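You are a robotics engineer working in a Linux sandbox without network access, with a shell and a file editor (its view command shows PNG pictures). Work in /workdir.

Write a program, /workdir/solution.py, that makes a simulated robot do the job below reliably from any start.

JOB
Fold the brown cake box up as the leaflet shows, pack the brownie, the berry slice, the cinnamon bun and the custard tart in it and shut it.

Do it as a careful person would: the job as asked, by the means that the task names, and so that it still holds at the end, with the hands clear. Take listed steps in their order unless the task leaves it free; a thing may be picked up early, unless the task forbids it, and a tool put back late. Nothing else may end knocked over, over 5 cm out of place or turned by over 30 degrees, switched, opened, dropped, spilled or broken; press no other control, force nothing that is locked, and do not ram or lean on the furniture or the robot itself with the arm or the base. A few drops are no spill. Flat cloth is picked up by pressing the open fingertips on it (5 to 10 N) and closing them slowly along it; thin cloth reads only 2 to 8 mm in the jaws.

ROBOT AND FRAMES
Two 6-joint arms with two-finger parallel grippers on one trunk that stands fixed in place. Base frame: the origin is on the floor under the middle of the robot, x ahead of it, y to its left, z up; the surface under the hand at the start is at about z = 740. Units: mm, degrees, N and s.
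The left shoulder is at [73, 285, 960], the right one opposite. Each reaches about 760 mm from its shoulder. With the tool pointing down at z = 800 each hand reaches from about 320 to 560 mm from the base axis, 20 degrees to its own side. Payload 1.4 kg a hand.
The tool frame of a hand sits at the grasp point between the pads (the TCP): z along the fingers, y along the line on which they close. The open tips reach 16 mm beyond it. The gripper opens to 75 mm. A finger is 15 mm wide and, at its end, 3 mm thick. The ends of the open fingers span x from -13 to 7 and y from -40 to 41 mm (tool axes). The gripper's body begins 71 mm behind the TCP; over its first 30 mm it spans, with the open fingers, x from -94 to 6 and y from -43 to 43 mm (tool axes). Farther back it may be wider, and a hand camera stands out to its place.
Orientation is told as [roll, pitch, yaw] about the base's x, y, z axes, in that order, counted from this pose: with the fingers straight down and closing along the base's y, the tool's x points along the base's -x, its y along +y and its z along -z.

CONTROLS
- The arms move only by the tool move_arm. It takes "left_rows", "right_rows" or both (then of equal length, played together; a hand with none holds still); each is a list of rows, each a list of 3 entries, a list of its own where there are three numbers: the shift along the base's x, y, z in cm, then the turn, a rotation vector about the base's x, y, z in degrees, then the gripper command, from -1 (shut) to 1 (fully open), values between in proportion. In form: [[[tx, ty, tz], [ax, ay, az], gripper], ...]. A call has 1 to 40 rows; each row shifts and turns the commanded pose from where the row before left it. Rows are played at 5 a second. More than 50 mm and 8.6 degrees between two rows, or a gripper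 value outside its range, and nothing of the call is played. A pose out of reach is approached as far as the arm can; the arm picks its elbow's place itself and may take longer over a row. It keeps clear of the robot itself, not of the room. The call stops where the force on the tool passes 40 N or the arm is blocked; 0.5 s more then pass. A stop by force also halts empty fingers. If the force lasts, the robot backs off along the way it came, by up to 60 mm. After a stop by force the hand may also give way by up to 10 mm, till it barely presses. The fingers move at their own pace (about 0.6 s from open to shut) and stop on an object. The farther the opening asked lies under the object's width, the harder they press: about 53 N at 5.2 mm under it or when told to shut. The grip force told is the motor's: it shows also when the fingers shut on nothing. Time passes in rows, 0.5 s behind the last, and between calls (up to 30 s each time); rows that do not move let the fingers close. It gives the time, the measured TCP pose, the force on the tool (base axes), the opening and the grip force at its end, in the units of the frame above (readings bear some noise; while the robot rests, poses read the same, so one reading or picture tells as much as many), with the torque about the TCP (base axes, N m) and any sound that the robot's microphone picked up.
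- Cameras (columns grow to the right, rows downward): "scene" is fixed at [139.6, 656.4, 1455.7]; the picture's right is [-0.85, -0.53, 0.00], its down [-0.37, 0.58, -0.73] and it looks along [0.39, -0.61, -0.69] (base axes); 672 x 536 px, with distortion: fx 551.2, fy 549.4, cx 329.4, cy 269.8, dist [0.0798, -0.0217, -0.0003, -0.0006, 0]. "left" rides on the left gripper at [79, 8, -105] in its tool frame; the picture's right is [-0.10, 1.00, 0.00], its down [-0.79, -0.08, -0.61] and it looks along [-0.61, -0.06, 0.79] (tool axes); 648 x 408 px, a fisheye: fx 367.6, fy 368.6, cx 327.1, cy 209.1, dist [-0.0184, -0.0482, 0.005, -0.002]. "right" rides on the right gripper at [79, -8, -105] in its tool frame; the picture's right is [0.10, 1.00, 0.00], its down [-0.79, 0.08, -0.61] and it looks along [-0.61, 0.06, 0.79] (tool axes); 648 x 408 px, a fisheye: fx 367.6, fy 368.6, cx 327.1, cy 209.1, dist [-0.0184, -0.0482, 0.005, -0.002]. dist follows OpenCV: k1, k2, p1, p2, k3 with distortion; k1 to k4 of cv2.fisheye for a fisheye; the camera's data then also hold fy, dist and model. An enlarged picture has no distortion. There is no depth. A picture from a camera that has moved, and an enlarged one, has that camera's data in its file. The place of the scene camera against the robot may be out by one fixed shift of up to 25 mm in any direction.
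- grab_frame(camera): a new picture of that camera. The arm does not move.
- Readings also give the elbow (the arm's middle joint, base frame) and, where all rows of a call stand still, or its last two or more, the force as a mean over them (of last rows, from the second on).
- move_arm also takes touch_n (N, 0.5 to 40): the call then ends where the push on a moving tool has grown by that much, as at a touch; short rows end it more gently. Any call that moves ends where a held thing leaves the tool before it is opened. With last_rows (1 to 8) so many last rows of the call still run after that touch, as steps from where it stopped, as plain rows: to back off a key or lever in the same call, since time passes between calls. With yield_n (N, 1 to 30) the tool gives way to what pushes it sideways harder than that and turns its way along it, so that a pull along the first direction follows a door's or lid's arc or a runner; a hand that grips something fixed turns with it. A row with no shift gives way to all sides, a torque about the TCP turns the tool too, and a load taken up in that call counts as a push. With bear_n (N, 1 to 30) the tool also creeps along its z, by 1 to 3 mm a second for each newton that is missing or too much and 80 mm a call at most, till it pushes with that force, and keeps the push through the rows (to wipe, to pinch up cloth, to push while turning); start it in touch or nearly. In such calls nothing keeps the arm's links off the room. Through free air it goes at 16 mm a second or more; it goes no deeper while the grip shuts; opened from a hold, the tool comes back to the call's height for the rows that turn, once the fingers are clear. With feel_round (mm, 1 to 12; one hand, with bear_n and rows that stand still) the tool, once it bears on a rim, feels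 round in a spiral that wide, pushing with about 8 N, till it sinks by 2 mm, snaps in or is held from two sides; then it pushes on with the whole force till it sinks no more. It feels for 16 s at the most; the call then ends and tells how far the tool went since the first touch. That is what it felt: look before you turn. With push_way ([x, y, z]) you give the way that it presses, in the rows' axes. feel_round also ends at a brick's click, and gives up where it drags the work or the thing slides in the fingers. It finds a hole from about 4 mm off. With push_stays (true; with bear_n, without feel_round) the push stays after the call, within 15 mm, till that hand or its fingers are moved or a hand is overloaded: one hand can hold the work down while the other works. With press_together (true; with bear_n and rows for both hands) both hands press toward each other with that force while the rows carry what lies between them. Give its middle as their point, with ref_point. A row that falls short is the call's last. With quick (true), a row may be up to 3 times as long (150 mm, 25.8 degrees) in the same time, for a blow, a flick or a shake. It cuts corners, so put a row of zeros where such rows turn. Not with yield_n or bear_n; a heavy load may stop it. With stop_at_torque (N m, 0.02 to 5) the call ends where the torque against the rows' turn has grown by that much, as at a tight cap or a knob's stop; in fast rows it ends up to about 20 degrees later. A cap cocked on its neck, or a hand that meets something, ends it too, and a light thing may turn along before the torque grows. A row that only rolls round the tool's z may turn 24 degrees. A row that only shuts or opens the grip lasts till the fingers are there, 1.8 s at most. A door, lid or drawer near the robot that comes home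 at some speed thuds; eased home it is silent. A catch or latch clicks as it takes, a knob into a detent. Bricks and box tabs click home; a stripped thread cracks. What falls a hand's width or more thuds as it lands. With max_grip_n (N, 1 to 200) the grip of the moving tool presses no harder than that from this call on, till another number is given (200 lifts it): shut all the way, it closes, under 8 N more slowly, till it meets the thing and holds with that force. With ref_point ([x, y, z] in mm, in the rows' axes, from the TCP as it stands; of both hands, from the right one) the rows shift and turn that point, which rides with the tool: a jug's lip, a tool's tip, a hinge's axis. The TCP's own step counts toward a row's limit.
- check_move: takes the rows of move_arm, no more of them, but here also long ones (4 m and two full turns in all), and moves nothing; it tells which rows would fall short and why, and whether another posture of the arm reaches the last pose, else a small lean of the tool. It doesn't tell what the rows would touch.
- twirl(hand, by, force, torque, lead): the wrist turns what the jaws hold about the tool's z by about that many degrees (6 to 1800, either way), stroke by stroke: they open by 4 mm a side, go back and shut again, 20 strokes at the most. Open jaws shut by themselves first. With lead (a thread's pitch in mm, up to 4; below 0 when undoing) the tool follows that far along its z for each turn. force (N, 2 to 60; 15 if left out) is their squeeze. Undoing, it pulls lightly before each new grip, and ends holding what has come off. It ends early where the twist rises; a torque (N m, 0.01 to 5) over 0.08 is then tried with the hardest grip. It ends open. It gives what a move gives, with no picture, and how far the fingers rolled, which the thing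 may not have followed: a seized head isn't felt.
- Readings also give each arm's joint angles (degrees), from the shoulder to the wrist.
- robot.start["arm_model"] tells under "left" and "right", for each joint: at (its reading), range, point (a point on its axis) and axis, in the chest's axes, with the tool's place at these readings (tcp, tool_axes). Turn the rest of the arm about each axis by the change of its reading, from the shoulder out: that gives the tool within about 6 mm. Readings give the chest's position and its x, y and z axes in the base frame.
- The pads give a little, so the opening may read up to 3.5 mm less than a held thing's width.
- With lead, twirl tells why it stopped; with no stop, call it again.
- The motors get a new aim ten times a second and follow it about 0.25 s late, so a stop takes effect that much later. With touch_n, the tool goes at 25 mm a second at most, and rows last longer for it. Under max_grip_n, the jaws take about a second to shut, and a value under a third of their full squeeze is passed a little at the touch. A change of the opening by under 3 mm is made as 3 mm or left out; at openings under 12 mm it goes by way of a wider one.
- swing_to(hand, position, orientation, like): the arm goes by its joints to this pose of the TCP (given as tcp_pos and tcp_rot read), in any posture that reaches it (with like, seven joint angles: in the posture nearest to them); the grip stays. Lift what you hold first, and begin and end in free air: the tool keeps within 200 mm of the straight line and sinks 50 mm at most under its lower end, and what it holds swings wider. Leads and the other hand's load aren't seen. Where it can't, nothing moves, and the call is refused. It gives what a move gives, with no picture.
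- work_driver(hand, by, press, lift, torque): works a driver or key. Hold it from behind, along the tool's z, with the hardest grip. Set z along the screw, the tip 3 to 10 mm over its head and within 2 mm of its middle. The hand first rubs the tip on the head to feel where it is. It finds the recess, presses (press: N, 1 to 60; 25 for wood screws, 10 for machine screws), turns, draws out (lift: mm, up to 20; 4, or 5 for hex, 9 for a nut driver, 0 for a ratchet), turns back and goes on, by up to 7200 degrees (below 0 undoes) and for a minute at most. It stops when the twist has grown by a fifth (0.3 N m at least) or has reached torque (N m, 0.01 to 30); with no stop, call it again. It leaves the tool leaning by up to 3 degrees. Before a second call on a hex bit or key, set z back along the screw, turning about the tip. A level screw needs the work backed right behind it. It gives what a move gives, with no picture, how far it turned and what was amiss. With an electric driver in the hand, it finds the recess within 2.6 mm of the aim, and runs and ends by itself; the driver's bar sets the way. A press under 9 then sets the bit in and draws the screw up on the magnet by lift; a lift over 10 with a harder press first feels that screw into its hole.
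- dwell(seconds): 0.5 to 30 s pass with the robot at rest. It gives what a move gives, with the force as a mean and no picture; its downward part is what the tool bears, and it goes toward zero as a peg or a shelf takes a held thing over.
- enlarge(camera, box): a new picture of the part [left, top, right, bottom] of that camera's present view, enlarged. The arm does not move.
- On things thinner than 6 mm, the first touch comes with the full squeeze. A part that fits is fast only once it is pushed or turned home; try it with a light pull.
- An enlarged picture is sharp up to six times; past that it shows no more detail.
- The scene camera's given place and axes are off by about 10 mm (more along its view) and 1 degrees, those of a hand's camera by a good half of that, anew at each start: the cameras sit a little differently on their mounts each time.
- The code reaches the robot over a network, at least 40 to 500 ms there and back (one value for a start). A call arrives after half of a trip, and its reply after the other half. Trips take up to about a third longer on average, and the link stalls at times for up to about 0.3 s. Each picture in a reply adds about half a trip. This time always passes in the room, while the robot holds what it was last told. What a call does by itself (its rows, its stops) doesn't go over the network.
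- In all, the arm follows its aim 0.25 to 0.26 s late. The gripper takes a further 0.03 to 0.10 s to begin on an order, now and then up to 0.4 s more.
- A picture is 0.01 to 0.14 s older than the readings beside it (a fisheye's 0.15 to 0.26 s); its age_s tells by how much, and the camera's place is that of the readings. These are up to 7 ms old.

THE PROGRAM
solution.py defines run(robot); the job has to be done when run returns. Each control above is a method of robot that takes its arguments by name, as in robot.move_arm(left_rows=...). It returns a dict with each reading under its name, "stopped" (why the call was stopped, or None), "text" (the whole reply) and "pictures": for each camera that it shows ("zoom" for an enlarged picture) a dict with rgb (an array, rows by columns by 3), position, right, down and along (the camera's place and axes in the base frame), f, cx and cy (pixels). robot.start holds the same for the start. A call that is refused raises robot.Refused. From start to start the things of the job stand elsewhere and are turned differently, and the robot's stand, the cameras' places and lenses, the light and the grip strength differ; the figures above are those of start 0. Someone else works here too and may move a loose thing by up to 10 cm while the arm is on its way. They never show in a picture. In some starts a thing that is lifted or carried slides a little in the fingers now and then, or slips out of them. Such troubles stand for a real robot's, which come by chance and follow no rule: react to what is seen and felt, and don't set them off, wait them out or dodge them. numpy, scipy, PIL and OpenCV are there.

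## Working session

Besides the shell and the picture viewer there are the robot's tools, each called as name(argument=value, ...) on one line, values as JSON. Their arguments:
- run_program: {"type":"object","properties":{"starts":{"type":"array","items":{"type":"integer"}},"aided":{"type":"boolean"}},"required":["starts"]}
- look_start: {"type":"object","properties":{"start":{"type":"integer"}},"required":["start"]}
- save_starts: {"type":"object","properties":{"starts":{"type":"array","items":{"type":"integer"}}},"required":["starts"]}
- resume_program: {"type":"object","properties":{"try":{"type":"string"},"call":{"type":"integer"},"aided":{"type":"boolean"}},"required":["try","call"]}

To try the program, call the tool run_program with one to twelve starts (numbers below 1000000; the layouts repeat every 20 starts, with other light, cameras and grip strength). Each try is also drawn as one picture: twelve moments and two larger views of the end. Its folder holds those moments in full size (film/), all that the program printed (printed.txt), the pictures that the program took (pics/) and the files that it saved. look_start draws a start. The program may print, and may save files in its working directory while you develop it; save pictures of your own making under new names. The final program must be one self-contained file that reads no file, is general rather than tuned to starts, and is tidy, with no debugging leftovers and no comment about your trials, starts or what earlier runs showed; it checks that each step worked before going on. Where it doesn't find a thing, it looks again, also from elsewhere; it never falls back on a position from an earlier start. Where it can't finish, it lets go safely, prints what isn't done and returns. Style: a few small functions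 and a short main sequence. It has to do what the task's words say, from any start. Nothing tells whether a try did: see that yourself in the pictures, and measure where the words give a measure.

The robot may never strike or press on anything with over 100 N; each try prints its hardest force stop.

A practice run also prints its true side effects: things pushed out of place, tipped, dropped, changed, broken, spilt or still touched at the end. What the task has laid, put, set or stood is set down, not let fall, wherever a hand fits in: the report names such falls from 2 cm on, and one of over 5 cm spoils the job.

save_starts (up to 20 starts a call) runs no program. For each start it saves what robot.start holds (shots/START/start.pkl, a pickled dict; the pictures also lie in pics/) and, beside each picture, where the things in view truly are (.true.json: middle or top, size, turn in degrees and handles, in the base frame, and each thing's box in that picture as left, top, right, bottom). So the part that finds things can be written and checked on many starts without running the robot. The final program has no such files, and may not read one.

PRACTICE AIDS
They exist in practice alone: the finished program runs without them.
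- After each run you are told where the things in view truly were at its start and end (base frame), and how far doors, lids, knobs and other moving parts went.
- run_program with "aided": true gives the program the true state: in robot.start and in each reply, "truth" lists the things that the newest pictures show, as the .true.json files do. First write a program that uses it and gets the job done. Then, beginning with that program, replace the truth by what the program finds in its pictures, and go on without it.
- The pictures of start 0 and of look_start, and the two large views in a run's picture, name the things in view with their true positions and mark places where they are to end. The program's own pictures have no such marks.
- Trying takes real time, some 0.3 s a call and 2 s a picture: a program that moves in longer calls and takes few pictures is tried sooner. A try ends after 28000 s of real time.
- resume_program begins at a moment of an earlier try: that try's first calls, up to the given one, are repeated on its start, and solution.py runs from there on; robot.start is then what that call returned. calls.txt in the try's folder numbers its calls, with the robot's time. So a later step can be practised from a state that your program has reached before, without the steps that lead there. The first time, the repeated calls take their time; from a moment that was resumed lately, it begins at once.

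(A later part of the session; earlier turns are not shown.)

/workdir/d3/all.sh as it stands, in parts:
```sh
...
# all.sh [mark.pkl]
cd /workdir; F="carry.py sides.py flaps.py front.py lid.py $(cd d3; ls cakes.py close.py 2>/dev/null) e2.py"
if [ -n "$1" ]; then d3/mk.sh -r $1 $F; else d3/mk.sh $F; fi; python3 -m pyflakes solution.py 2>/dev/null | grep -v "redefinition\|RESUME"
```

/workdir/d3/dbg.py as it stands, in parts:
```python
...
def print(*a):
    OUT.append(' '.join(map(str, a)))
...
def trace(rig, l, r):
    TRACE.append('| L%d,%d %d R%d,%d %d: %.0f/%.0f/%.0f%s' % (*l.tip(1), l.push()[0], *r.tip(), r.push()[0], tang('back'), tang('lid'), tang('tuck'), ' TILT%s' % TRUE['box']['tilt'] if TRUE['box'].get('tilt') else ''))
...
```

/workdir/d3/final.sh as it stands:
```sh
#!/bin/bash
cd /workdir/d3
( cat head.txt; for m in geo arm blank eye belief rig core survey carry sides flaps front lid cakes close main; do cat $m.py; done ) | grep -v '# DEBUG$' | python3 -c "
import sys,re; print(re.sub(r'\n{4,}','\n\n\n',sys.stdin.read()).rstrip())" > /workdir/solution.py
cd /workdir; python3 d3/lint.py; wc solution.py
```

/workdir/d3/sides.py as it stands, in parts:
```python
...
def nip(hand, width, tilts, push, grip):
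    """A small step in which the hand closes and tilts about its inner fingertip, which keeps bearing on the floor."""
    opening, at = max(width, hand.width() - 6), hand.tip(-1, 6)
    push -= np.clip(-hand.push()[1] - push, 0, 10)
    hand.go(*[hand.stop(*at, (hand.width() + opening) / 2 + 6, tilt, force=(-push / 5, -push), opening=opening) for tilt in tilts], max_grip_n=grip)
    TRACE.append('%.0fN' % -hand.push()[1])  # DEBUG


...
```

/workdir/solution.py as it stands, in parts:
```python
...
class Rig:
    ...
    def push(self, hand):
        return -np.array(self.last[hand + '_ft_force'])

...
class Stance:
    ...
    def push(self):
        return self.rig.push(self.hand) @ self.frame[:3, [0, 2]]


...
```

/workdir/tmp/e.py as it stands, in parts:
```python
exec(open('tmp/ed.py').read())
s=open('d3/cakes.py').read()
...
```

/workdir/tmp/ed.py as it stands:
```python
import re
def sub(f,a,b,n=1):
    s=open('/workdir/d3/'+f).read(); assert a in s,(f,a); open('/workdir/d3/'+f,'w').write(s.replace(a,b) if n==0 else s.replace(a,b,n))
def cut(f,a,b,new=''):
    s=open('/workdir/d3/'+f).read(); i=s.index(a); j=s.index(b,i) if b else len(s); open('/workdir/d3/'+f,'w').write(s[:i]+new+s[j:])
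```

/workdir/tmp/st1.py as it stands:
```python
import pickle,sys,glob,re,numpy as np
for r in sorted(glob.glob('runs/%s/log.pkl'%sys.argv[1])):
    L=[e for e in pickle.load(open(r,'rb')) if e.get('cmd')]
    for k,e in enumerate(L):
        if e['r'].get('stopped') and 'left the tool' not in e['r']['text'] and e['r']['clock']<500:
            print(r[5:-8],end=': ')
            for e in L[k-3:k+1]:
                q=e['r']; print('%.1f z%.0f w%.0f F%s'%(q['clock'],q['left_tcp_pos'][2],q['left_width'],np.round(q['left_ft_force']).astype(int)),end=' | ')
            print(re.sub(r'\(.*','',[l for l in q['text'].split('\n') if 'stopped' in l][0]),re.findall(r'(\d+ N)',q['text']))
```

run_program(starts=[375,371,377,378,366,330])

```text
start 375: the program ran to its end; ended at 537 s after 278 calls; force stops 0; side effects: none; picture: runs/123_start375/film.png
truly, at the start (base frame, mm): brown cake box middle [407.0, 178.0, 741.0], turned 9.0 degrees; brownie middle [573.0, -217.0, 759.0], turned 178.0 degrees; brown cake box inside top [407.0, 180.0, 743.0], turned 9.0 degrees; berry slice middle [484.0, -211.0, 759.0], turned 172.0 degrees; cinnamon bun middle [579.0, -124.0, 761.0], turned -165.0 degrees; custard tart middle [491.0, -119.0, 759.0], turned 175.0 degrees; brown cake box left side middle [297.0, 161.0, 741.0], turned to 0.0 degrees (shut 90.0, open 0.0); brown cake box left front ear middle [315.0, 45.0, 741.0], turned to -0.0 degrees (shut 90.0, open 0.0); brown cake box front wall middle [425.0, 62.0, 741.0], turned to -0.0 degrees (shut 90.0, open 0.0); brown cake box wall top middle [430.0, 34.0, 741.0], turned to -0.0 degrees (shut 90.0, open 0.0); brown cake box left back ear middle [279.0, 276.0, 741.0], turned to 0.0 degrees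 (shut 90.0, open 0.0); brown cake box inner wall middle [434.0, 6.0, 741.0], turned to 0.0 degrees (shut 90.0, open 0.0); brown cake box back wall middle [389.0, 294.0, 741.0], turned to -0.0 degrees (shut 90.0, open 0.0); brown cake box right side middle [518.0, 196.0, 741.0], turned to 0.0 degrees (shut 90.0, open 0.0); brown cake box right front ear middle [536.0, 80.0, 741.0], turned to -0.0 degrees (shut 90.0, open 0.0); brown cake box right back ear middle [500.0, 311.0, 741.0], turned to 0.0 degrees (shut 90.0, open 0.0)
truly, at the end (base frame, mm): brown cake box middle [421.0, 183.0, 742.0], turned 9.0 degrees; brownie middle [573.0, -217.0, 759.0], turned 178.0 degrees; brown cake box inside top [421.0, 185.0, 743.0], turned 9.0 degrees; berry slice middle [484.0, -211.0, 759.0], turned 172.0 degrees; cinnamon bun middle [579.0, -124.0, 761.0], turned -165.0 degrees; custard tart middle [491.0, -119.0, 759.0], turned 175.0 degrees; brown cake box left back ear middle [311.0, 284.0, 766.0], turned to 0.3 degrees (shut 90.0, open 0.0); brown cake box back wall middle [404.0, 299.0, 742.0], turned to 0.0 degrees (shut 90.0, open 0.0); brown cake box left side middle [329.0, 169.0, 766.0], turned to 73.9 degrees (shut 90.0, open 0.0); brown cake box right back ear middle [499.0, 312.0, 766.0], turned to -16.4 degrees (shut 90.0, open 0.0); brown cake box right side middle [509.0, 196.0, 767.0], turned to 86.2 degrees (shut 90.0, open 0.0); brown cake box lid middle [387.0, 410.0, 741.0], turned to -0.0 degrees (shut 90.0, open 0.0); brown cake box left lid wing middle [285.0, 398.0, 742.0], turned to 0.0 degrees (shut 90.0, open 0.0); brown cake box right lid wing middle [487.0, 428.0, 742.0], turned to 0.0 degrees (shut 90.0, open 0.0); brown cake box left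 front ear middle [347.0, 53.0, 766.0], turned to 0.0 degrees (shut 90.0, open 0.0); brown cake box front wall middle [439.0, 67.0, 742.0], turned to 0.1 degrees (shut 90.0, open 0.0)
truly, parts that move: brown cake box left side turns from 90 (shut) to 0 (open) degrees: 0 at the start, 0 to 131.4 on the way, 73.9 at the end; brown cake box left front ear turns from 90 (shut) to 0 (open) degrees: -0 at the start, -0 to -0 on the way, 0 at the end; brown cake box front wall turns from 90 (shut) to 0 (open) degrees: -0 at the start, -0 to 0.1 on the way, 0.1 at the end; brown cake box wall top turns from 90 (shut) to 0 (open) degrees: -0 at the start, -0 to -0 on the way, 0 at the end; brown cake box left back ear turns from 90 (shut) to 0 (open) degrees: 0 at the start, 0 to 0.3 on the way, 0.3 at the end; brown cake box inner wall turns from 90 (shut) to 0 (open) degrees: 0 at the start, 0 to 0 on the way, 0 at the end; brown cake box back wall turns from 90 (shut) to 0 (open) degrees: -0 at the start, -0.1 to 0.1 on the way, 0 at the end; brown cake box right side turns from 90 (shut) to 0 (open) degrees: 0 at the start, 0 to 149.3 on the way, 86.2 at the end
a 0s b 537s | 0 retries

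start 371: the program ran to its end; ended at 583 s after 314 calls; force stops 1, the hardest at 40 N; side effects: none; picture: runs/123_start371/film.png
truly, at the start (base frame, mm): brown cake box middle [282.0, 141.0, 741.0], turned -10.0 degrees; brownie middle [297.0, -278.0, 759.0], turned 138.0 degrees; brown cake box inside top [282.0, 143.0, 743.0], turned -10.0 degrees; berry slice middle [234.0, -215.0, 759.0], turned 132.0 degrees; cinnamon bun middle [363.0, -211.0, 761.0], turned 155.0 degrees; custard tart middle [300.0, -150.0, 759.0], turned 135.0 degrees; brown cake box right side middle [392.0, 121.0, 741.0], turned to 0.0 degrees (shut 90.0, open 0.0); brown cake box front wall middle [261.0, 25.0, 741.0], turned to -0.0 degrees (shut 90.0, open 0.0); brown cake box right front ear middle [372.0, 6.0, 741.0], turned to -0.0 degrees (shut 90.0, open 0.0); brown cake box wall top middle [256.0, -3.0, 741.0], turned to -0.0 degrees (shut 90.0, open 0.0); brown cake box inner wall middle [251.0, -31.0, 741.0], turned to 0.0 degrees (shut 90.0, open 0.0); serving slate middle [298.0, -213.0, 744.0], turned 135.0 degrees; brown cake box left side middle [171.0, 161.0, 741.0], turned to 0.0 degrees (shut 90.0, open 0.0); brown cake box back wall middle [302.0, 256.0, 741.0], turned to -0.0 degrees (shut 90.0, open 0.0); brown cake box left front ear middle [151.0, 45.0, 741.0], turned to -0.0 degrees (shut 90.0, open 0.0); brown cake box right back ear middle [413.0, 236.0, 741.0], turned to 0.0 degrees (shut 90.0, open 0.0)
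truly, at the end (base frame, mm): brown cake box middle [382.0, 195.0, 742.0], turned 1.0 degrees; brownie middle [297.0, -278.0, 759.0], turned 138.0 degrees; brown cake box inside top [382.0, 196.0, 743.0], turned 1.0 degrees; berry slice middle [234.0, -215.0, 759.0], turned 132.0 degrees; cinnamon bun middle [363.0, -211.0, 761.0], turned 155.0 degrees; custard tart middle [300.0, -150.0, 759.0], turned 135.0 degrees; brown cake box left back ear middle [287.0, 311.0, 766.0], turned to 0.0 degrees (shut 90.0, open 0.0); brown cake box back wall middle [381.0, 312.0, 741.0], turned to -0.0 degrees (shut 90.0, open 0.0); brown cake box left side middle [288.0, 194.0, 766.0], turned to 72.0 degrees (shut 90.0, open 0.0); brown cake box right back ear middle [476.0, 311.0, 766.0], turned to -14.5 degrees (shut 90.0, open 0.0); brown cake box right side middle [470.0, 196.0, 767.0], turned to 86.4 degrees (shut 90.0, open 0.0); brown cake box lid middle [380.0, 424.0, 741.0], turned to 0.0 degrees (shut 90.0, open 0.0); brown cake box left lid wing middle [278.0, 426.0, 742.0], turned to 0.1 degrees (shut 90.0, open 0.0); brown cake box right lid wing middle [482.0, 428.0, 742.0], turned to 0.0 degrees (shut 90.0, open 0.0); brown cake box left front ear middle [289.0, 76.0, 766.0], turned to 0.3 degrees (shut 90.0, open 0.0); brown cake box front wall middle [383.0, 77.0, 742.0], turned to 0.0 degrees (shut 90.0, open 0.0)
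truly, parts that move: brown cake box right side turns from 90 (shut) to 0 (open) degrees: 0 at the start, 0 to 148.9 on the way, 86.4 at the end; brown cake box front wall turns from 90 (shut) to 0 (open) degrees: -0 at the start, -0 to 0.4 on the way, 0 at the end; brown cake box right front ear turns from 90 (shut) to 0 (open) degrees: -0 at the start, -24 to -0 on the way, -14.1 at the end; brown cake box wall top turns from 90 (shut) to 0 (open) degrees: -0 at the start, -0 to 0.1 on the way, 0 at the end; brown cake box inner wall turns from 90 (shut) to 0 (open) degrees: 0 at the start, 0 to 0 on the way, -0 at the end; brown cake box left side turns from 90 (shut) to 0 (open) degrees: 0 at the start, 0 to 128.7 on the way, 72 at the end; brown cake box back wall turns from 90 (shut) to 0 (open) degrees: -0 at the start, -0.3 to -0 on the way, -0 at the end; brown cake box left front ear turns from 90 (shut) to 0 (open) degrees: -0 at the start, -0 to 0.4 on the way, 0.3 at the end
a 0s b 582s | 1 retries

start 377: the program ran to its end; ended at 500 s after 253 calls; force stops 0; side effects: none; picture: runs/123_start377/film.png
truly, at the start (base frame, mm): brown cake box middle [431.0, 278.0, 741.0], turned -24.0 degrees; brownie middle [533.0, -55.0, 759.0], turned -95.0 degrees; brown cake box inside top [432.0, 279.0, 743.0], turned -24.0 degrees; berry slice middle [521.0, -143.0, 759.0], turned -101.0 degrees; cinnamon bun middle [440.0, -42.0, 761.0], turned -78.0 degrees; custard tart middle [429.0, -130.0, 759.0], turned -98.0 degrees; brown cake box left front ear middle [281.0, 217.0, 741.0], turned to -0.0 degrees (shut 90.0, open 0.0); brown cake box inner wall middle [359.0, 119.0, 741.0], turned to 0.0 degrees (shut 90.0,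 open 0.0); brown cake box wall top middle [371.0, 145.0, 741.0], turned to -0.0 degrees (shut 90.0, open 0.0); brown cake box front wall middle [383.0, 171.0, 741.0], turned to -0.0 degrees (shut 90.0, open 0.0); brown cake box left side middle [329.0, 324.0, 741.0], turned to 0.0 degrees (shut 90.0, open 0.0); brown cake box right front ear middle [484.0, 124.0, 741.0], turned to -0.0 degrees (shut 90.0, open 0.0); brown cake box right side middle [533.0, 231.0, 741.0], turned to 0.0 degrees (shut 90.0, open 0.0); brown cake box left back ear middle [378.0, 430.0, 741.0], turned to 0.0 degrees (shut 90.0, open 0.0); brown cake box back wall middle [480.0, 384.0, 741.0], turned to -0.0 degrees (shut 90.0, open 0.0); serving slate middle [481.0, -93.0, 744.0], turned -98.0 degrees
truly, at the end (base frame, mm): brown cake box middle [378.0, 240.0, 742.0], turned 0.0 degrees; brownie middle [533.0, -55.0, 759.0], turned -95.0 degrees; brown cake box inside top [378.0, 242.0, 743.0], turned 0.0 degrees; berry slice middle [521.0, -143.0, 759.0], turned -101.0 degrees; cinnamon bun middle [440.0, -42.0, 761.0], turned -78.0 degrees; custard tart middle [429.0, -130.0, 759.0], turned -98.0 degrees; brown cake box left back ear middle [284.0, 356.0, 766.0], turned to 0.1 degrees (shut 90.0, open 0.0); brown cake box back wall middle [377.0, 357.0, 741.0], turned to -0.0 degrees (shut 90.0, open 0.0); brown cake box left side middle [285.0, 239.0, 766.0], turned to 74.2 degrees (shut 90.0, open 0.0); brown cake box right back ear middle [473.0, 357.0, 766.0], turned to -15.3 degrees (shut 90.0, open 0.0); brown cake box right side middle [466.0, 241.0, 767.0], turned to 86.4 degrees (shut 90.0, open 0.0); brown cake box lid middle [376.0, 469.0, 741.0], turned to 0.0 degrees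 (shut 90.0, open 0.0); brown cake box left lid wing middle [274.0, 472.0, 742.0], turned to 0.1 degrees (shut 90.0, open 0.0); brown cake box right lid wing middle [478.0, 474.0, 742.0], turned to 0.0 degrees (shut 90.0, open 0.0); brown cake box left front ear middle [286.0, 122.0, 766.0], turned to 0.0 degrees (shut 90.0, open 0.0); brown cake box front wall middle [379.0, 123.0, 742.0], turned to 0.0 degrees (shut 90.0, open 0.0)
truly, parts that move: brown cake box left front ear turns from 90 (shut) to 0 (open) degrees: -0 at the start, -0 to -0 on the way, 0 at the end; brown cake box inner wall turns from 90 (shut) to 0 (open) degrees: 0 at the start, 0 to 0 on the way, 0 at the end; brown cake box wall top turns from 90 (shut) to 0 (open) degrees: -0 at the start, -0 to -0 on the way, 0 at the end; brown cake box front wall turns from 90 (shut) to 0 (open) degrees: -0 at the start, -0 to 0.2 on the way, 0 at the end; brown cake box left side turns from 90 (shut) to 0 (open) degrees: 0 at the start, 0 to 130.8 on the way, 74.2 at the end; brown cake box right front ear turns from 90 (shut) to 0 (open) degrees: -0 at the start, -24.9 to -0 on the way, -15 at the end; brown cake box right side turns from 90 (shut) to 0 (open) degrees: 0 at the start, 0 to 149.1 on the way, 86.4 at the end; brown cake box left back ear turns from 90 (shut) to 0 (open) degrees: 0 at the start, 0 to 0.1 on the way, 0.1 at the end
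a 0s b 500s | 0 retries

start 378: the program ran to its end; ended at 497 s after 256 calls; force stops 1, the hardest at 40 N; side effects: none; picture: runs/123_start378/film.png
truly, at the start (base frame, mm): brown cake box middle [376.0, 256.0, 741.0], turned 8.0 degrees; brownie middle [597.0, -202.0, 759.0], turned -157.0 degrees; brown cake box inside top [376.0, 258.0, 743.0], turned 8.0 degrees; berry slice middle [513.0, -233.0, 759.0], turned -163.0 degrees; cinnamon bun middle [564.0, -114.0, 761.0], turned -140.0 degrees; custard tart middle [482.0, -145.0, 759.0], turned -160.0 degrees; brown cake box front wall middle [392.0, 140.0, 741.0], turned to -0.0 degrees (shut 90.0, open 0.0); brown cake box wall top middle [396.0, 111.0, 741.0], turned to -0.0 degrees (shut 90.0, open 0.0); brown cake box left front ear middle [281.0, 124.0, 741.0], turned to -0.0 degrees (shut 90.0, open 0.0); brown cake box inner wall middle [400.0, 83.0, 741.0], turned to 0.0 degrees (shut 90.0, open 0.0); brown cake box left side middle [265.0, 241.0, 741.0], turned to 0.0 degrees (shut 90.0, open 0.0); brown cake box right front ear middle [503.0, 155.0, 741.0], turned to -0.0 degrees (shut 90.0, open 0.0); brown cake box right side middle [487.0, 271.0, 741.0], turned to 0.0 degrees (shut 90.0, open 0.0); brown cake box back wall middle [360.0, 372.0, 741.0], turned to -0.0 degrees (shut 90.0, open 0.0); brown cake box left back ear middle [249.0, 356.0, 741.0], turned to 0.0 degrees (shut 90.0, open 0.0); brown cake box right back ear middle [471.0, 387.0, 741.0], turned to 0.0 degrees (shut 90.0, open 0.0)
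truly, at the end (base frame, mm): brown cake box middle [383.0, 189.0, 742.0], turned 2.0 degrees; brownie middle [597.0, -202.0, 759.0], turned -157.0 degrees; brown cake box inside top [383.0, 191.0, 743.0], turned 2.0 degrees; berry slice middle [513.0, -233.0, 759.0], turned -163.0 degrees; cinnamon bun middle [564.0, -114.0, 761.0], turned -140.0 degrees; custard tart middle [482.0, -145.0, 759.0], turned -160.0 degrees; brown cake box left back ear middle [286.0, 303.0, 766.0], turned to -1.3 degrees (shut 90.0, open 0.0); brown cake box back wall middle [379.0, 306.0, 742.0], turned to -0.0 degrees (shut 90.0, open 0.0); brown cake box left side middle [290.0, 186.0, 766.0], turned to 76.3 degrees (shut 90.0, open 0.0); brown cake box right back ear middle [475.0, 308.0, 767.0], turned to -16.7 degrees (shut 90.0, open 0.0); brown cake box right side middle [470.0, 192.0, 767.0], turned to 87.2 degrees (shut 90.0, open 0.0); brown cake box lid middle [375.0, 418.0, 741.0], turned to 0.0 degrees (shut 90.0, open 0.0); brown cake box left lid wing middle [273.0, 418.0, 742.0], turned to 0.1 degrees (shut 90.0, open 0.0); brown cake box right lid wing middle [477.0, 425.0, 742.0], turned to 0.0 degrees (shut 90.0, open 0.0); brown cake box left front ear middle [293.0, 68.0, 766.0], turned to -1.3 degrees (shut 90.0, open 0.0); brown cake box front wall middle [386.0, 72.0, 742.0], turned to 0.0 degrees (shut 90.0, open 0.0)
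truly, parts that move: brown cake box front wall turns from 90 (shut) to 0 (open) degrees: -0 at the start, -0 to 0.2 on the way, 0 at the end; brown cake box wall top turns from 90 (shut) to 0 (open) degrees: -0 at the start, -0 to -0 on the way, -0 at the end; brown cake box left front ear turns from 90 (shut) to 0 (open) degrees: -0 at the start, -1.4 to 0.1 on the way, -1.3 at the end; brown cake box inner wall turns from 90 (shut) to 0 (open) degrees: 0 at the start, 0 to 0 on the way, -0 at the end; brown cake box left side turns from 90 (shut) to 0 (open) degrees: 0 at the start, 0 to 135.1 on the way, 76.3 at the end; brown cake box right front ear turns from 90 (shut) to 0 (open) degrees: -0 at the start, -27 to 0.1 on the way, -16.2 at the end; brown cake box right side turns from 90 (shut) to 0 (open) degrees: 0 at the start, 0 to 149.8 on the way, 87.2 at the end; brown cake box back wall turns from 90 (shut) to 0 (open) degrees: -0 at the start, -0.1 to 0.1 on the way, -0 at the end
a 0s b 497s | 1 retries

start 366: the program ran to its end; ended at 424 s after 208 calls; force stops 0; side effects: none; picture: runs/123_start366/film.png
truly, at the start (base frame, mm): brown cake box middle [374.0, 293.0, 741.0], turned -22.0 degrees; brownie middle [354.0, -113.0, 759.0], turned 72.0 degrees; brown cake box inside top [375.0, 295.0, 743.0], turned -22.0 degrees; berry slice middle [384.0, -29.0, 759.0], turned 66.0 degrees; cinnamon bun middle [442.0, -145.0, 761.0], turned 89.0 degrees; custard tart middle [471.0, -62.0, 759.0], turned 69.0 degrees; brown cake box front wall middle [330.0, 185.0, 741.0], turned to -0.0 degrees (shut 90.0, open 0.0); brown cake box wall top middle [319.0, 158.0, 741.0], turned to -0.0 degrees (shut 90.0, open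 0.0); brown cake box inner wall middle [309.0, 132.0, 741.0], turned to 0.0 degrees (shut 90.0, open 0.0); brown cake box left front ear middle [226.0, 227.0, 741.0], turned to -0.0 degrees (shut 90.0, open 0.0); brown cake box right front ear middle [434.0, 142.0, 741.0], turned to -0.0 degrees (shut 90.0, open 0.0); brown cake box left side middle [270.0, 336.0, 741.0], turned to 0.0 degrees (shut 90.0, open 0.0); brown cake box right side middle [478.0, 251.0, 741.0], turned to 0.0 degrees (shut 90.0, open 0.0); brown cake box back wall middle [418.0, 402.0, 741.0], turned to -0.0 degrees (shut 90.0, open 0.0); brown cake box left back ear middle [314.0, 444.0, 741.0], turned to 0.0 degrees (shut 90.0, open 0.0); brown cake box right back ear middle [522.0, 360.0, 741.0], turned to 0.0 degrees (shut 90.0, open 0.0)
truly, at the end (base frame, mm): brown cake box middle [392.0, 262.0, 742.0], turned -18.0 degrees; brownie middle [354.0, -113.0, 759.0], turned 72.0 degrees; brown cake box inside top [393.0, 264.0, 743.0], turned -18.0 degrees; berry slice middle [384.0, -29.0, 759.0], turned 66.0 degrees; cinnamon bun middle [442.0, -145.0, 761.0], turned 89.0 degrees; custard tart middle [471.0, -62.0, 759.0], turned 69.0 degrees; brown cake box left back ear middle [339.0, 402.0, 766.0], turned to -1.3 degrees (shut 90.0, open 0.0); brown cake box left side middle [304.0, 291.0, 766.0], turned to 75.4 degrees (shut 90.0, open 0.0); brown cake box back wall middle [428.0, 374.0, 741.0], turned to -0.0 degrees (shut 90.0, open 0.0); brown cake box right back ear middle [519.0, 343.0, 766.0], turned to -13.6 degrees (shut 90.0, open 0.0); brown cake box left lid wing middle [366.0, 515.0, 742.0], turned to 0.1 degrees (shut 90.0, open 0.0); brown cake box lid middle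 [462.0, 480.0, 741.0], turned to -0.0 degrees (shut 90.0, open 0.0); brown cake box right side middle [477.0, 235.0, 767.0], turned to 84.3 degrees (shut 90.0, open 0.0); brown cake box left front ear middle [267.0, 179.0, 766.0], turned to -1.3 degrees (shut 90.0, open 0.0); brown cake box right lid wing middle [560.0, 452.0, 742.0], turned to 0.1 degrees (shut 90.0, open 0.0); brown cake box front wall middle [356.0, 150.0, 742.0], turned to 0.0 degrees (shut 90.0, open 0.0)
truly, parts that move: brown cake box front wall turns from 90 (shut) to 0 (open) degrees: -0 at the start, -0 to 0.5 on the way, 0 at the end; brown cake box wall top turns from 90 (shut) to 0 (open) degrees: -0 at the start, -0 to -0 on the way, -0 at the end; brown cake box inner wall turns from 90 (shut) to 0 (open) degrees: 0 at the start, 0 to 0 on the way, -0 at the end; brown cake box left front ear turns from 90 (shut) to 0 (open) degrees: -0 at the start, -1.6 to 0.4 on the way, -1.3 at the end; brown cake box right front ear turns from 90 (shut) to 0 (open) degrees: -0 at the start, -23.2 to -0 on the way, -13.4 at the end; brown cake box left side turns from 90 (shut) to 0 (open) degrees: 0 at the start, 0 to 135.2 on the way, 75.4 at the end; brown cake box right side turns from 90 (shut) to 0 (open) degrees: 0 at the start, 0 to 148.7 on the way, 84.3 at the end; brown cake box back wall turns from 90 (shut) to 0 (open) degrees: -0 at the start, -0.7 to 0.2 on the way, -0 at the end
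a 0s b 424s | 0 retries

start 330: the program ran to its end; ended at 446 s after 267 calls; force stops 0; side effects: none; picture: runs/123_start330/film.png
truly, at the start (base frame, mm): brown cake box middle [368.0, 164.0, 741.0], turned 2.0 degrees; brownie middle [612.0, -214.0, 759.0], turned -116.0 degrees; brown cake box inside top [368.0, 166.0, 743.0], turned 2.0 degrees; berry slice middle [570.0, -293.0, 759.0], turned -122.0 degrees; cinnamon bun middle [529.0, -170.0, 761.0], turned -99.0 degrees; custard tart middle [488.0, -248.0, 759.0], turned -119.0 degrees; brown cake box left front ear middle [260.0, 43.0, 741.0], turned to -0.0 degrees (shut 90.0, open 0.0); brown cake box front wall middle [372.0, 47.0, 741.0], turned to -0.0 degrees (shut 90.0, open 0.0); brown cake box left side middle [256.0, 160.0, 741.0], turned to 0.0 degrees (shut 90.0, open 0.0); brown cake box wall top middle [373.0, 18.0, 741.0], turned to -0.0 degrees (shut 90.0, open 0.0); brown cake box inner wall middle [374.0, -10.0, 741.0], turned to -0.0 degrees (shut 90.0, open 0.0); serving slate middle [550.0, -232.0, 744.0], turned -119.0 degrees; brown cake box right front ear middle [484.0, 51.0, 741.0], turned to -0.0 degrees (shut 90.0, open 0.0); brown cake box left back ear middle [252.0, 277.0, 741.0], turned to 0.0 degrees (shut 90.0, open 0.0); brown cake box right side middle [480.0, 168.0, 741.0], turned to 0.0 degrees (shut 90.0, open 0.0); brown cake box back wall middle [364.0, 282.0, 741.0], turned to -0.0 degrees (shut 90.0, open 0.0)
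truly, at the end (base frame, mm): brown cake box middle [402.0, 187.0, 742.0], turned 1.0 degrees; brownie middle [612.0, -214.0, 759.0], turned -116.0 degrees; brown cake box inside top [402.0, 188.0, 743.0], turned 1.0 degrees; berry slice middle [570.0, -293.0, 759.0], turned -122.0 degrees; cinnamon bun middle [529.0, -170.0, 761.0], turned -99.0 degrees; custard tart middle [488.0, -248.0, 759.0], turned -119.0 degrees; brown cake box left back ear middle [305.0, 301.0, 766.0], turned to 0.0 degrees (shut 90.0, open 0.0); brown cake box back wall middle [399.0, 304.0, 741.0], turned to -0.0 degrees (shut 90.0, open 0.0); brown cake box left side middle [308.0, 184.0, 766.0], turned to 72.0 degrees (shut 90.0, open 0.0); brown cake box right back ear middle [495.0, 305.0, 766.0], turned to -15.1 degrees (shut 90.0, open 0.0); brown cake box right side middle [490.0, 189.0, 767.0], turned to 86.1 degrees (shut 90.0, open 0.0); brown cake box lid middle [396.0, 416.0, 741.0], turned to 0.0 degrees (shut 90.0, open 0.0); brown cake box left lid wing middle [294.0, 417.0, 742.0], turned to 0.1 degrees (shut 90.0, open 0.0); brown cake box right lid wing middle [498.0, 422.0, 742.0], turned to 0.0 degrees (shut 90.0, open 0.0); brown cake box left front ear middle [311.0, 67.0, 766.0], turned to 0.1 degrees (shut 90.0, open 0.0); brown cake box front wall middle [405.0, 69.0, 742.0], turned to 0.0 degrees (shut 90.0, open 0.0)
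truly, parts that move: brown cake box left front ear turns from 90 (shut) to 0 (open) degrees: -0 at the start, -0 to 0.1 on the way, 0.1 at the end; brown cake box front wall turns from 90 (shut) to 0 (open) degrees: -0 at the start, -0 to 0.2 on the way, 0 at the end; brown cake box left side turns from 90 (shut) to 0 (open) degrees: 0 at the start, 0 to 129.9 on the way, 72 at the end; brown cake box wall top turns from 90 (shut) to 0 (open) degrees: -0 at the start, -0 to -0 on the way, -0 at the end; brown cake box inner wall turns from 90 (shut) to 0 (open) degrees: -0 at the start, -0 to -0 on the way, -0 at the end; brown cake box right front ear turns from 90 (shut) to 0 (open) degrees: -0 at the start, -24.9 to -0 on the way, -14.7 at the end; brown cake box left back ear turns from 90 (shut) to 0 (open) degrees: 0 at the start, 0 to 0 on the way, 0 at the end; brown cake box right side turns from 90 (shut) to 0 (open) degrees: 0 at the start, 0 to 149.2 on the way, 86.1 at the end
a 0s b 446s | 0 retries
```

```bash
cd /workdir; python3 tmp/st1.py '123*'; for r in runs/123_*; do echo $r; grep -a "bite\|mark b\|Another" $r/trace.txt | sed -E 's/\([^)]*\) ?//g' | cut -c1-60 | tr '\n' '|'; echo; done
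```

```text
123_start371: 122.3 z756 w67 F[ 0  0 23] | 125.0 z762 w64 F[ 2  0 21] | 126.3 z763 w60 F[ 2  1 21] | 127.3 z768 w55 F[1 0 2] | stopped in row 2  ['40 N', '40 N']
123_start378: 95.9 z755 w64 F[-1  0 17] | 98.6 z760 w60 F[ 2  2 24] | 100.3 z762 w54 F[ 2  2 18] | 101.2 z767 w50 F[0 1 2] | stopped in row 1  ['40 N', '40 N']
runs/123_start330
  bite 0: 27N 22N 25N|  bite 1: 27N 25N 26N|  bite 18: 26N 26N 25N|  bite 30: 21N 19N 18N 10N 23N 15N 16N|  bite 37: 21N 17N 23N 12N 14N 17N 15N|  bite -0: 19N 15N 13N|  bite 14: 25N 17N 20N|  bite 24: 27N 19N 19N|  bite 33: 13N 11N 11N 14N 14N 15N 14N|  bite 40: 14N 17N 15N 13N 10N 11N|  bite 60: 11N 11N 13N 13N 14N 13N 12N|== mark b call 267 446s T[ None ]|
runs/123_start366
  bite 0: 22N 25N 24N|  bite 17: 22N 20N 16N|  bite 28: 25N 25N 20N|  bite 37: 17N 17N 15N 24N 23N 25N 17N|  bite 45: 20N 15N 17N 17N 18N 16N 19N|  bite 0: 21N 22N 17N|  bite 23: 21N 17N 17N|  bite 32: 17N 15N 14N 10N 15N 14N 13N|  bite 39: 18N 15N 14N 14N 12N 13N|  bite 62: 15N 15N 13N 15N 14N 13N 12N|== mark b call 208 424s T[ None ]|
runs/123_start371
  bite -0: 18N 18N 22N|Another try to raise the right side wall: the left hand ran |  bite 19: 20N 14N 14N|  bite 27: 25N 20N 14N|  bite 37: 19N 23N 18N 17N 21N 16N|  bite 63: 21N 19N 13N 19N 17N 22N 20N|  bite 0: 27N 20N 20N|  bite 1: 29N 19N 18N|  bite 5: 14N 13N 16N|  bite 7: 29N 19N 21N|  bite 22: 22N 19N 15N|  bite 33: 12N 13N 10N 12N 15N 15N 13N 13N 16N 17N 8N|  bite 56: 17N 16N 13N 13N 15N 15N 14N|== mark b call 314 582s T[ None ]|
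runs/123_start375
  bite 0: 25N 24N 19N|  bite 15: 27N 26N 24N|  bite 27: 27N 23N 25N|  bite 36: 25N 26N 20N 15N 23N 23N|  bite 54: 21N 19N 19N 17N 21N 20N 18N|  bite -0: 26N 18N 22N|  bite 3: 25N 15N 16N|  bite 4: 19N 17N 18N|  bite 5: 23N 18N 18N|  bite 4: 26N 18N 20N|  bite 9: 23N 17N 15N|  bite 21: 28N 19N 16N|  bite 29: 14N 12N 12N 13N 12N 13N 13N|  bite 40: 15N 15N 15N 13N 14N|  bite 61: 21N 15N 14N 14N 13N 15N 15N|== mark b call 278 537s T[ None ]|
runs/123_start377
  bite 0: 20N 22N 24N|  bite 12: 26N 23N 24N|  bite 24: 26N 24N 23N|  bite 35: 20N 20N 18N 18N 19N 19N|  bite 62: 24N 21N 23N 22N 20N 23N 21N|  bite 0: 16N 14N 15N|  bite 1: 22N 19N 17N|  bite 2: 26N 18N 19N|  bite 17: 25N 17N 15N|  bite 27: 23N 19N 19N|  bite 37: 19N 15N 15N 14N 12N 14N|  bite 63: 16N 18N 17N 19N 14N 16N 17N|== mark b call 253 500s T[ None ]|
runs/123_start378
  bite -0: 22N 20N 20N|Another try to raise the right side wall: the left hand ran |  bite 26: 22N 22N 14N|  bite 36: 23N 16N 17N 15N 23N 18N 22N|  bite 39: 23N 21N 13N 11N 16N 14N 13N 15N|  bite -0: 20N 17N 16N|  bite 15: 22N 16N 17N|  bite 23: 17N 16N 17N|  bite 30: 16N 13N 12N 14N 15N 15N 15N|  bite 37: 21N 15N 17N 16N 15N 15N|  bite 61: 22N 17N 21N 18N 19N 18N|  bite 71: 19N 15N 13N 13N 15N|== mark b call 256 497s T[ None ]|
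```

```bash
cd /workdir && python3 - <<'EOF'
import glob,re
for pat in ('092','102','115','118','123'):
    out=[]
    for r in sorted(glob.glob(f'runs/{pat}_*/trace.txt')):
        a=[float(x) for x in re.findall(r'bite (-?\d+):',open(r).read())]
        k=next((i for i in range(1,len(a)) if a[i]<a[i-1]-25),len(a))
        if a: out.append('%s:%d(%d)+%d(%d)'%(r.split('start')[1][:3],k,sum(x<10 for x in a[:k]),len(a)-k,sum(x<10 for x in a[k:])))
    print(pat,*out)
EOF
```

```text
092 120:7(3)+6(1) 122:5(1)+5(1) 128:7(3)+6(1) 134:5(1)+5(1) 137:7(3)+5(1) 139:5(1)+5(2) 146:4(1)+6(1) 147:4(1)+6(1) 152:3(1)+8(3) 153:4(1)+5(1)
102 329:4(1)+4(1) 330:3(1)+7(1) 331:5(1)+5(0) 332:5(1)+7(3) 333:5(1)+7(3) 334:5(1)+5(1) 335:3(1)+5(1) 336:5(1)+6(1)
115 342:5(1)+5(1) 348:5(1)+8(4) 352:4(1)+8(3) 357:4(1)+6(1)
118 360:5(1)+5(1) 366:4(1)+6(1)
123 330:5(2)+6(1) 366:5(1)+5(1) 371:5(1)+7(4) 375:5(1)+10(6) 377:5(1)+7(3) 378:4(1)+7(1)
```

```bash
cd /workdir && python3 - <<'EOF'
exec(open('tmp/ed.py').read())
sub('sides.py',"""    push -= np.clip(-hand.push()[1] - push, 0, 10)
""","""    if tilts[0] > 0:  # the tilted hand eases off by what it presses too much
        push -= np.clip(-hand.push()[1] - push, 0, 10)
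""")
EOF
d3/final.sh; cp solution.py tmp/final_v8.py; python3 -m pyflakes solution.py; grep -n "def squeeze(" -A 45 solution.py
```

```text
unused globals: ['panel_shape']
Belief unused members: set()
Trouble unused members: set()
Rig unused members: set()
Stance unused members: set()
long lines: 3 max 170
 1930 13006 96286 solution.py
1755:def squeeze(rig, opening):
1756-    """Leaves the fingers at this opening; gives their force, as the middle one of three readings."""
1757-    forces = []
1758-    for _ in range(3):
1759-        rig.grip('right', opening)
1760-        forces.append(rig.last['right_gripper_force'])
1761-    return np.median(forces)
1762-
1763-
1764-def hold_gently(rig):
1765-    """Shuts the fingers softly on a cake and halts them there. A slack hold is taken anew, as tightening it would dent the cake."""
1766-    for force in (1.3, 1.4, 1.6, 1.8, 2):
1767-        rig.grip('right', 0, max_grip_n=force, wait=15)
1768-        if rig.width('right') < 30:
1769-            break
1770-        if squeeze(rig, rig.width('right') - 0.3) > 1.2:
1771-            return
1772-        rig.grip('right', min(75, rig.width('right') + 13.5), wait=4)
1773-    raise Trouble('the fingers get no hold on the cake')
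1774-
1775-
1776-def move_cake(rig, way, put):
1777-    """Lifts the cake that the fingers hold, carries it along these poses and sets it down."""
1778-    opening = rig.opening['right']
1779-    for poses, pace, within in ((way[:1], 10, np.inf), (way[1:], 25, 1.2), ([above(put, 9)], 8, 1.5)):
1780-        if rig.last['right_gripper_force'] < 0.5 and squeeze(rig, opening) < 0.25:
1781-            raise Trouble('the cake is not in the hand')
1782-        follow(rig, 'right', [(T, opening) for T in poses], step=pace, turn=5)
1783-        rig.settle('right', poses[-1], within)
1784-    rig.play({'right': [(above(rig.command['right'], -7), opening)]}, step=3)
1785-    rig.grip('right', opening + 13, wait=5)
1786-    follow(rig, 'right', [(way[-1], opening + 13)], step=10)
1787-
1788-
1789-def pack_cake(rig):
1790-    """Packs the loose cake that is easiest to bring to the next free place."""
1791-    loose, plans = loose_cakes(rig), []
1792-    for name in [name for name in loose if slot_offsets(rig, name).min() < 45] or loose:
1793-        free = np.all([slot_offsets(rig, other) > 54 for other in CAKES if other != name], axis=0)
1794-        rig.food = cake_solids(rig, set(loose) - {name})
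1795-        for slot in SLOTS[free][:1]:
1796-            room, key, _ = roomiest(choices(rig, 'right', partial(pack_tracks, name, rig.cakes[name], slot)), other_arm(rig, 'right'), 15)
1797-            plans.append((room, name, key, slot))
1798-    name, key, slot = needs_room(max(plans, key=lambda plan: plan[0], default=[-np.inf]))
1799-    on_slate = np.abs(apply(inv(rig.slate), rig.cakes[name][:3, 3])[:2]).max() < 95
1800-    way, [(put, _)] = reach_cake(rig, name, lambda cake, *state: pack_tracks(name, cake, slot, *state), key)
python3.13: No module named pyflakes
```

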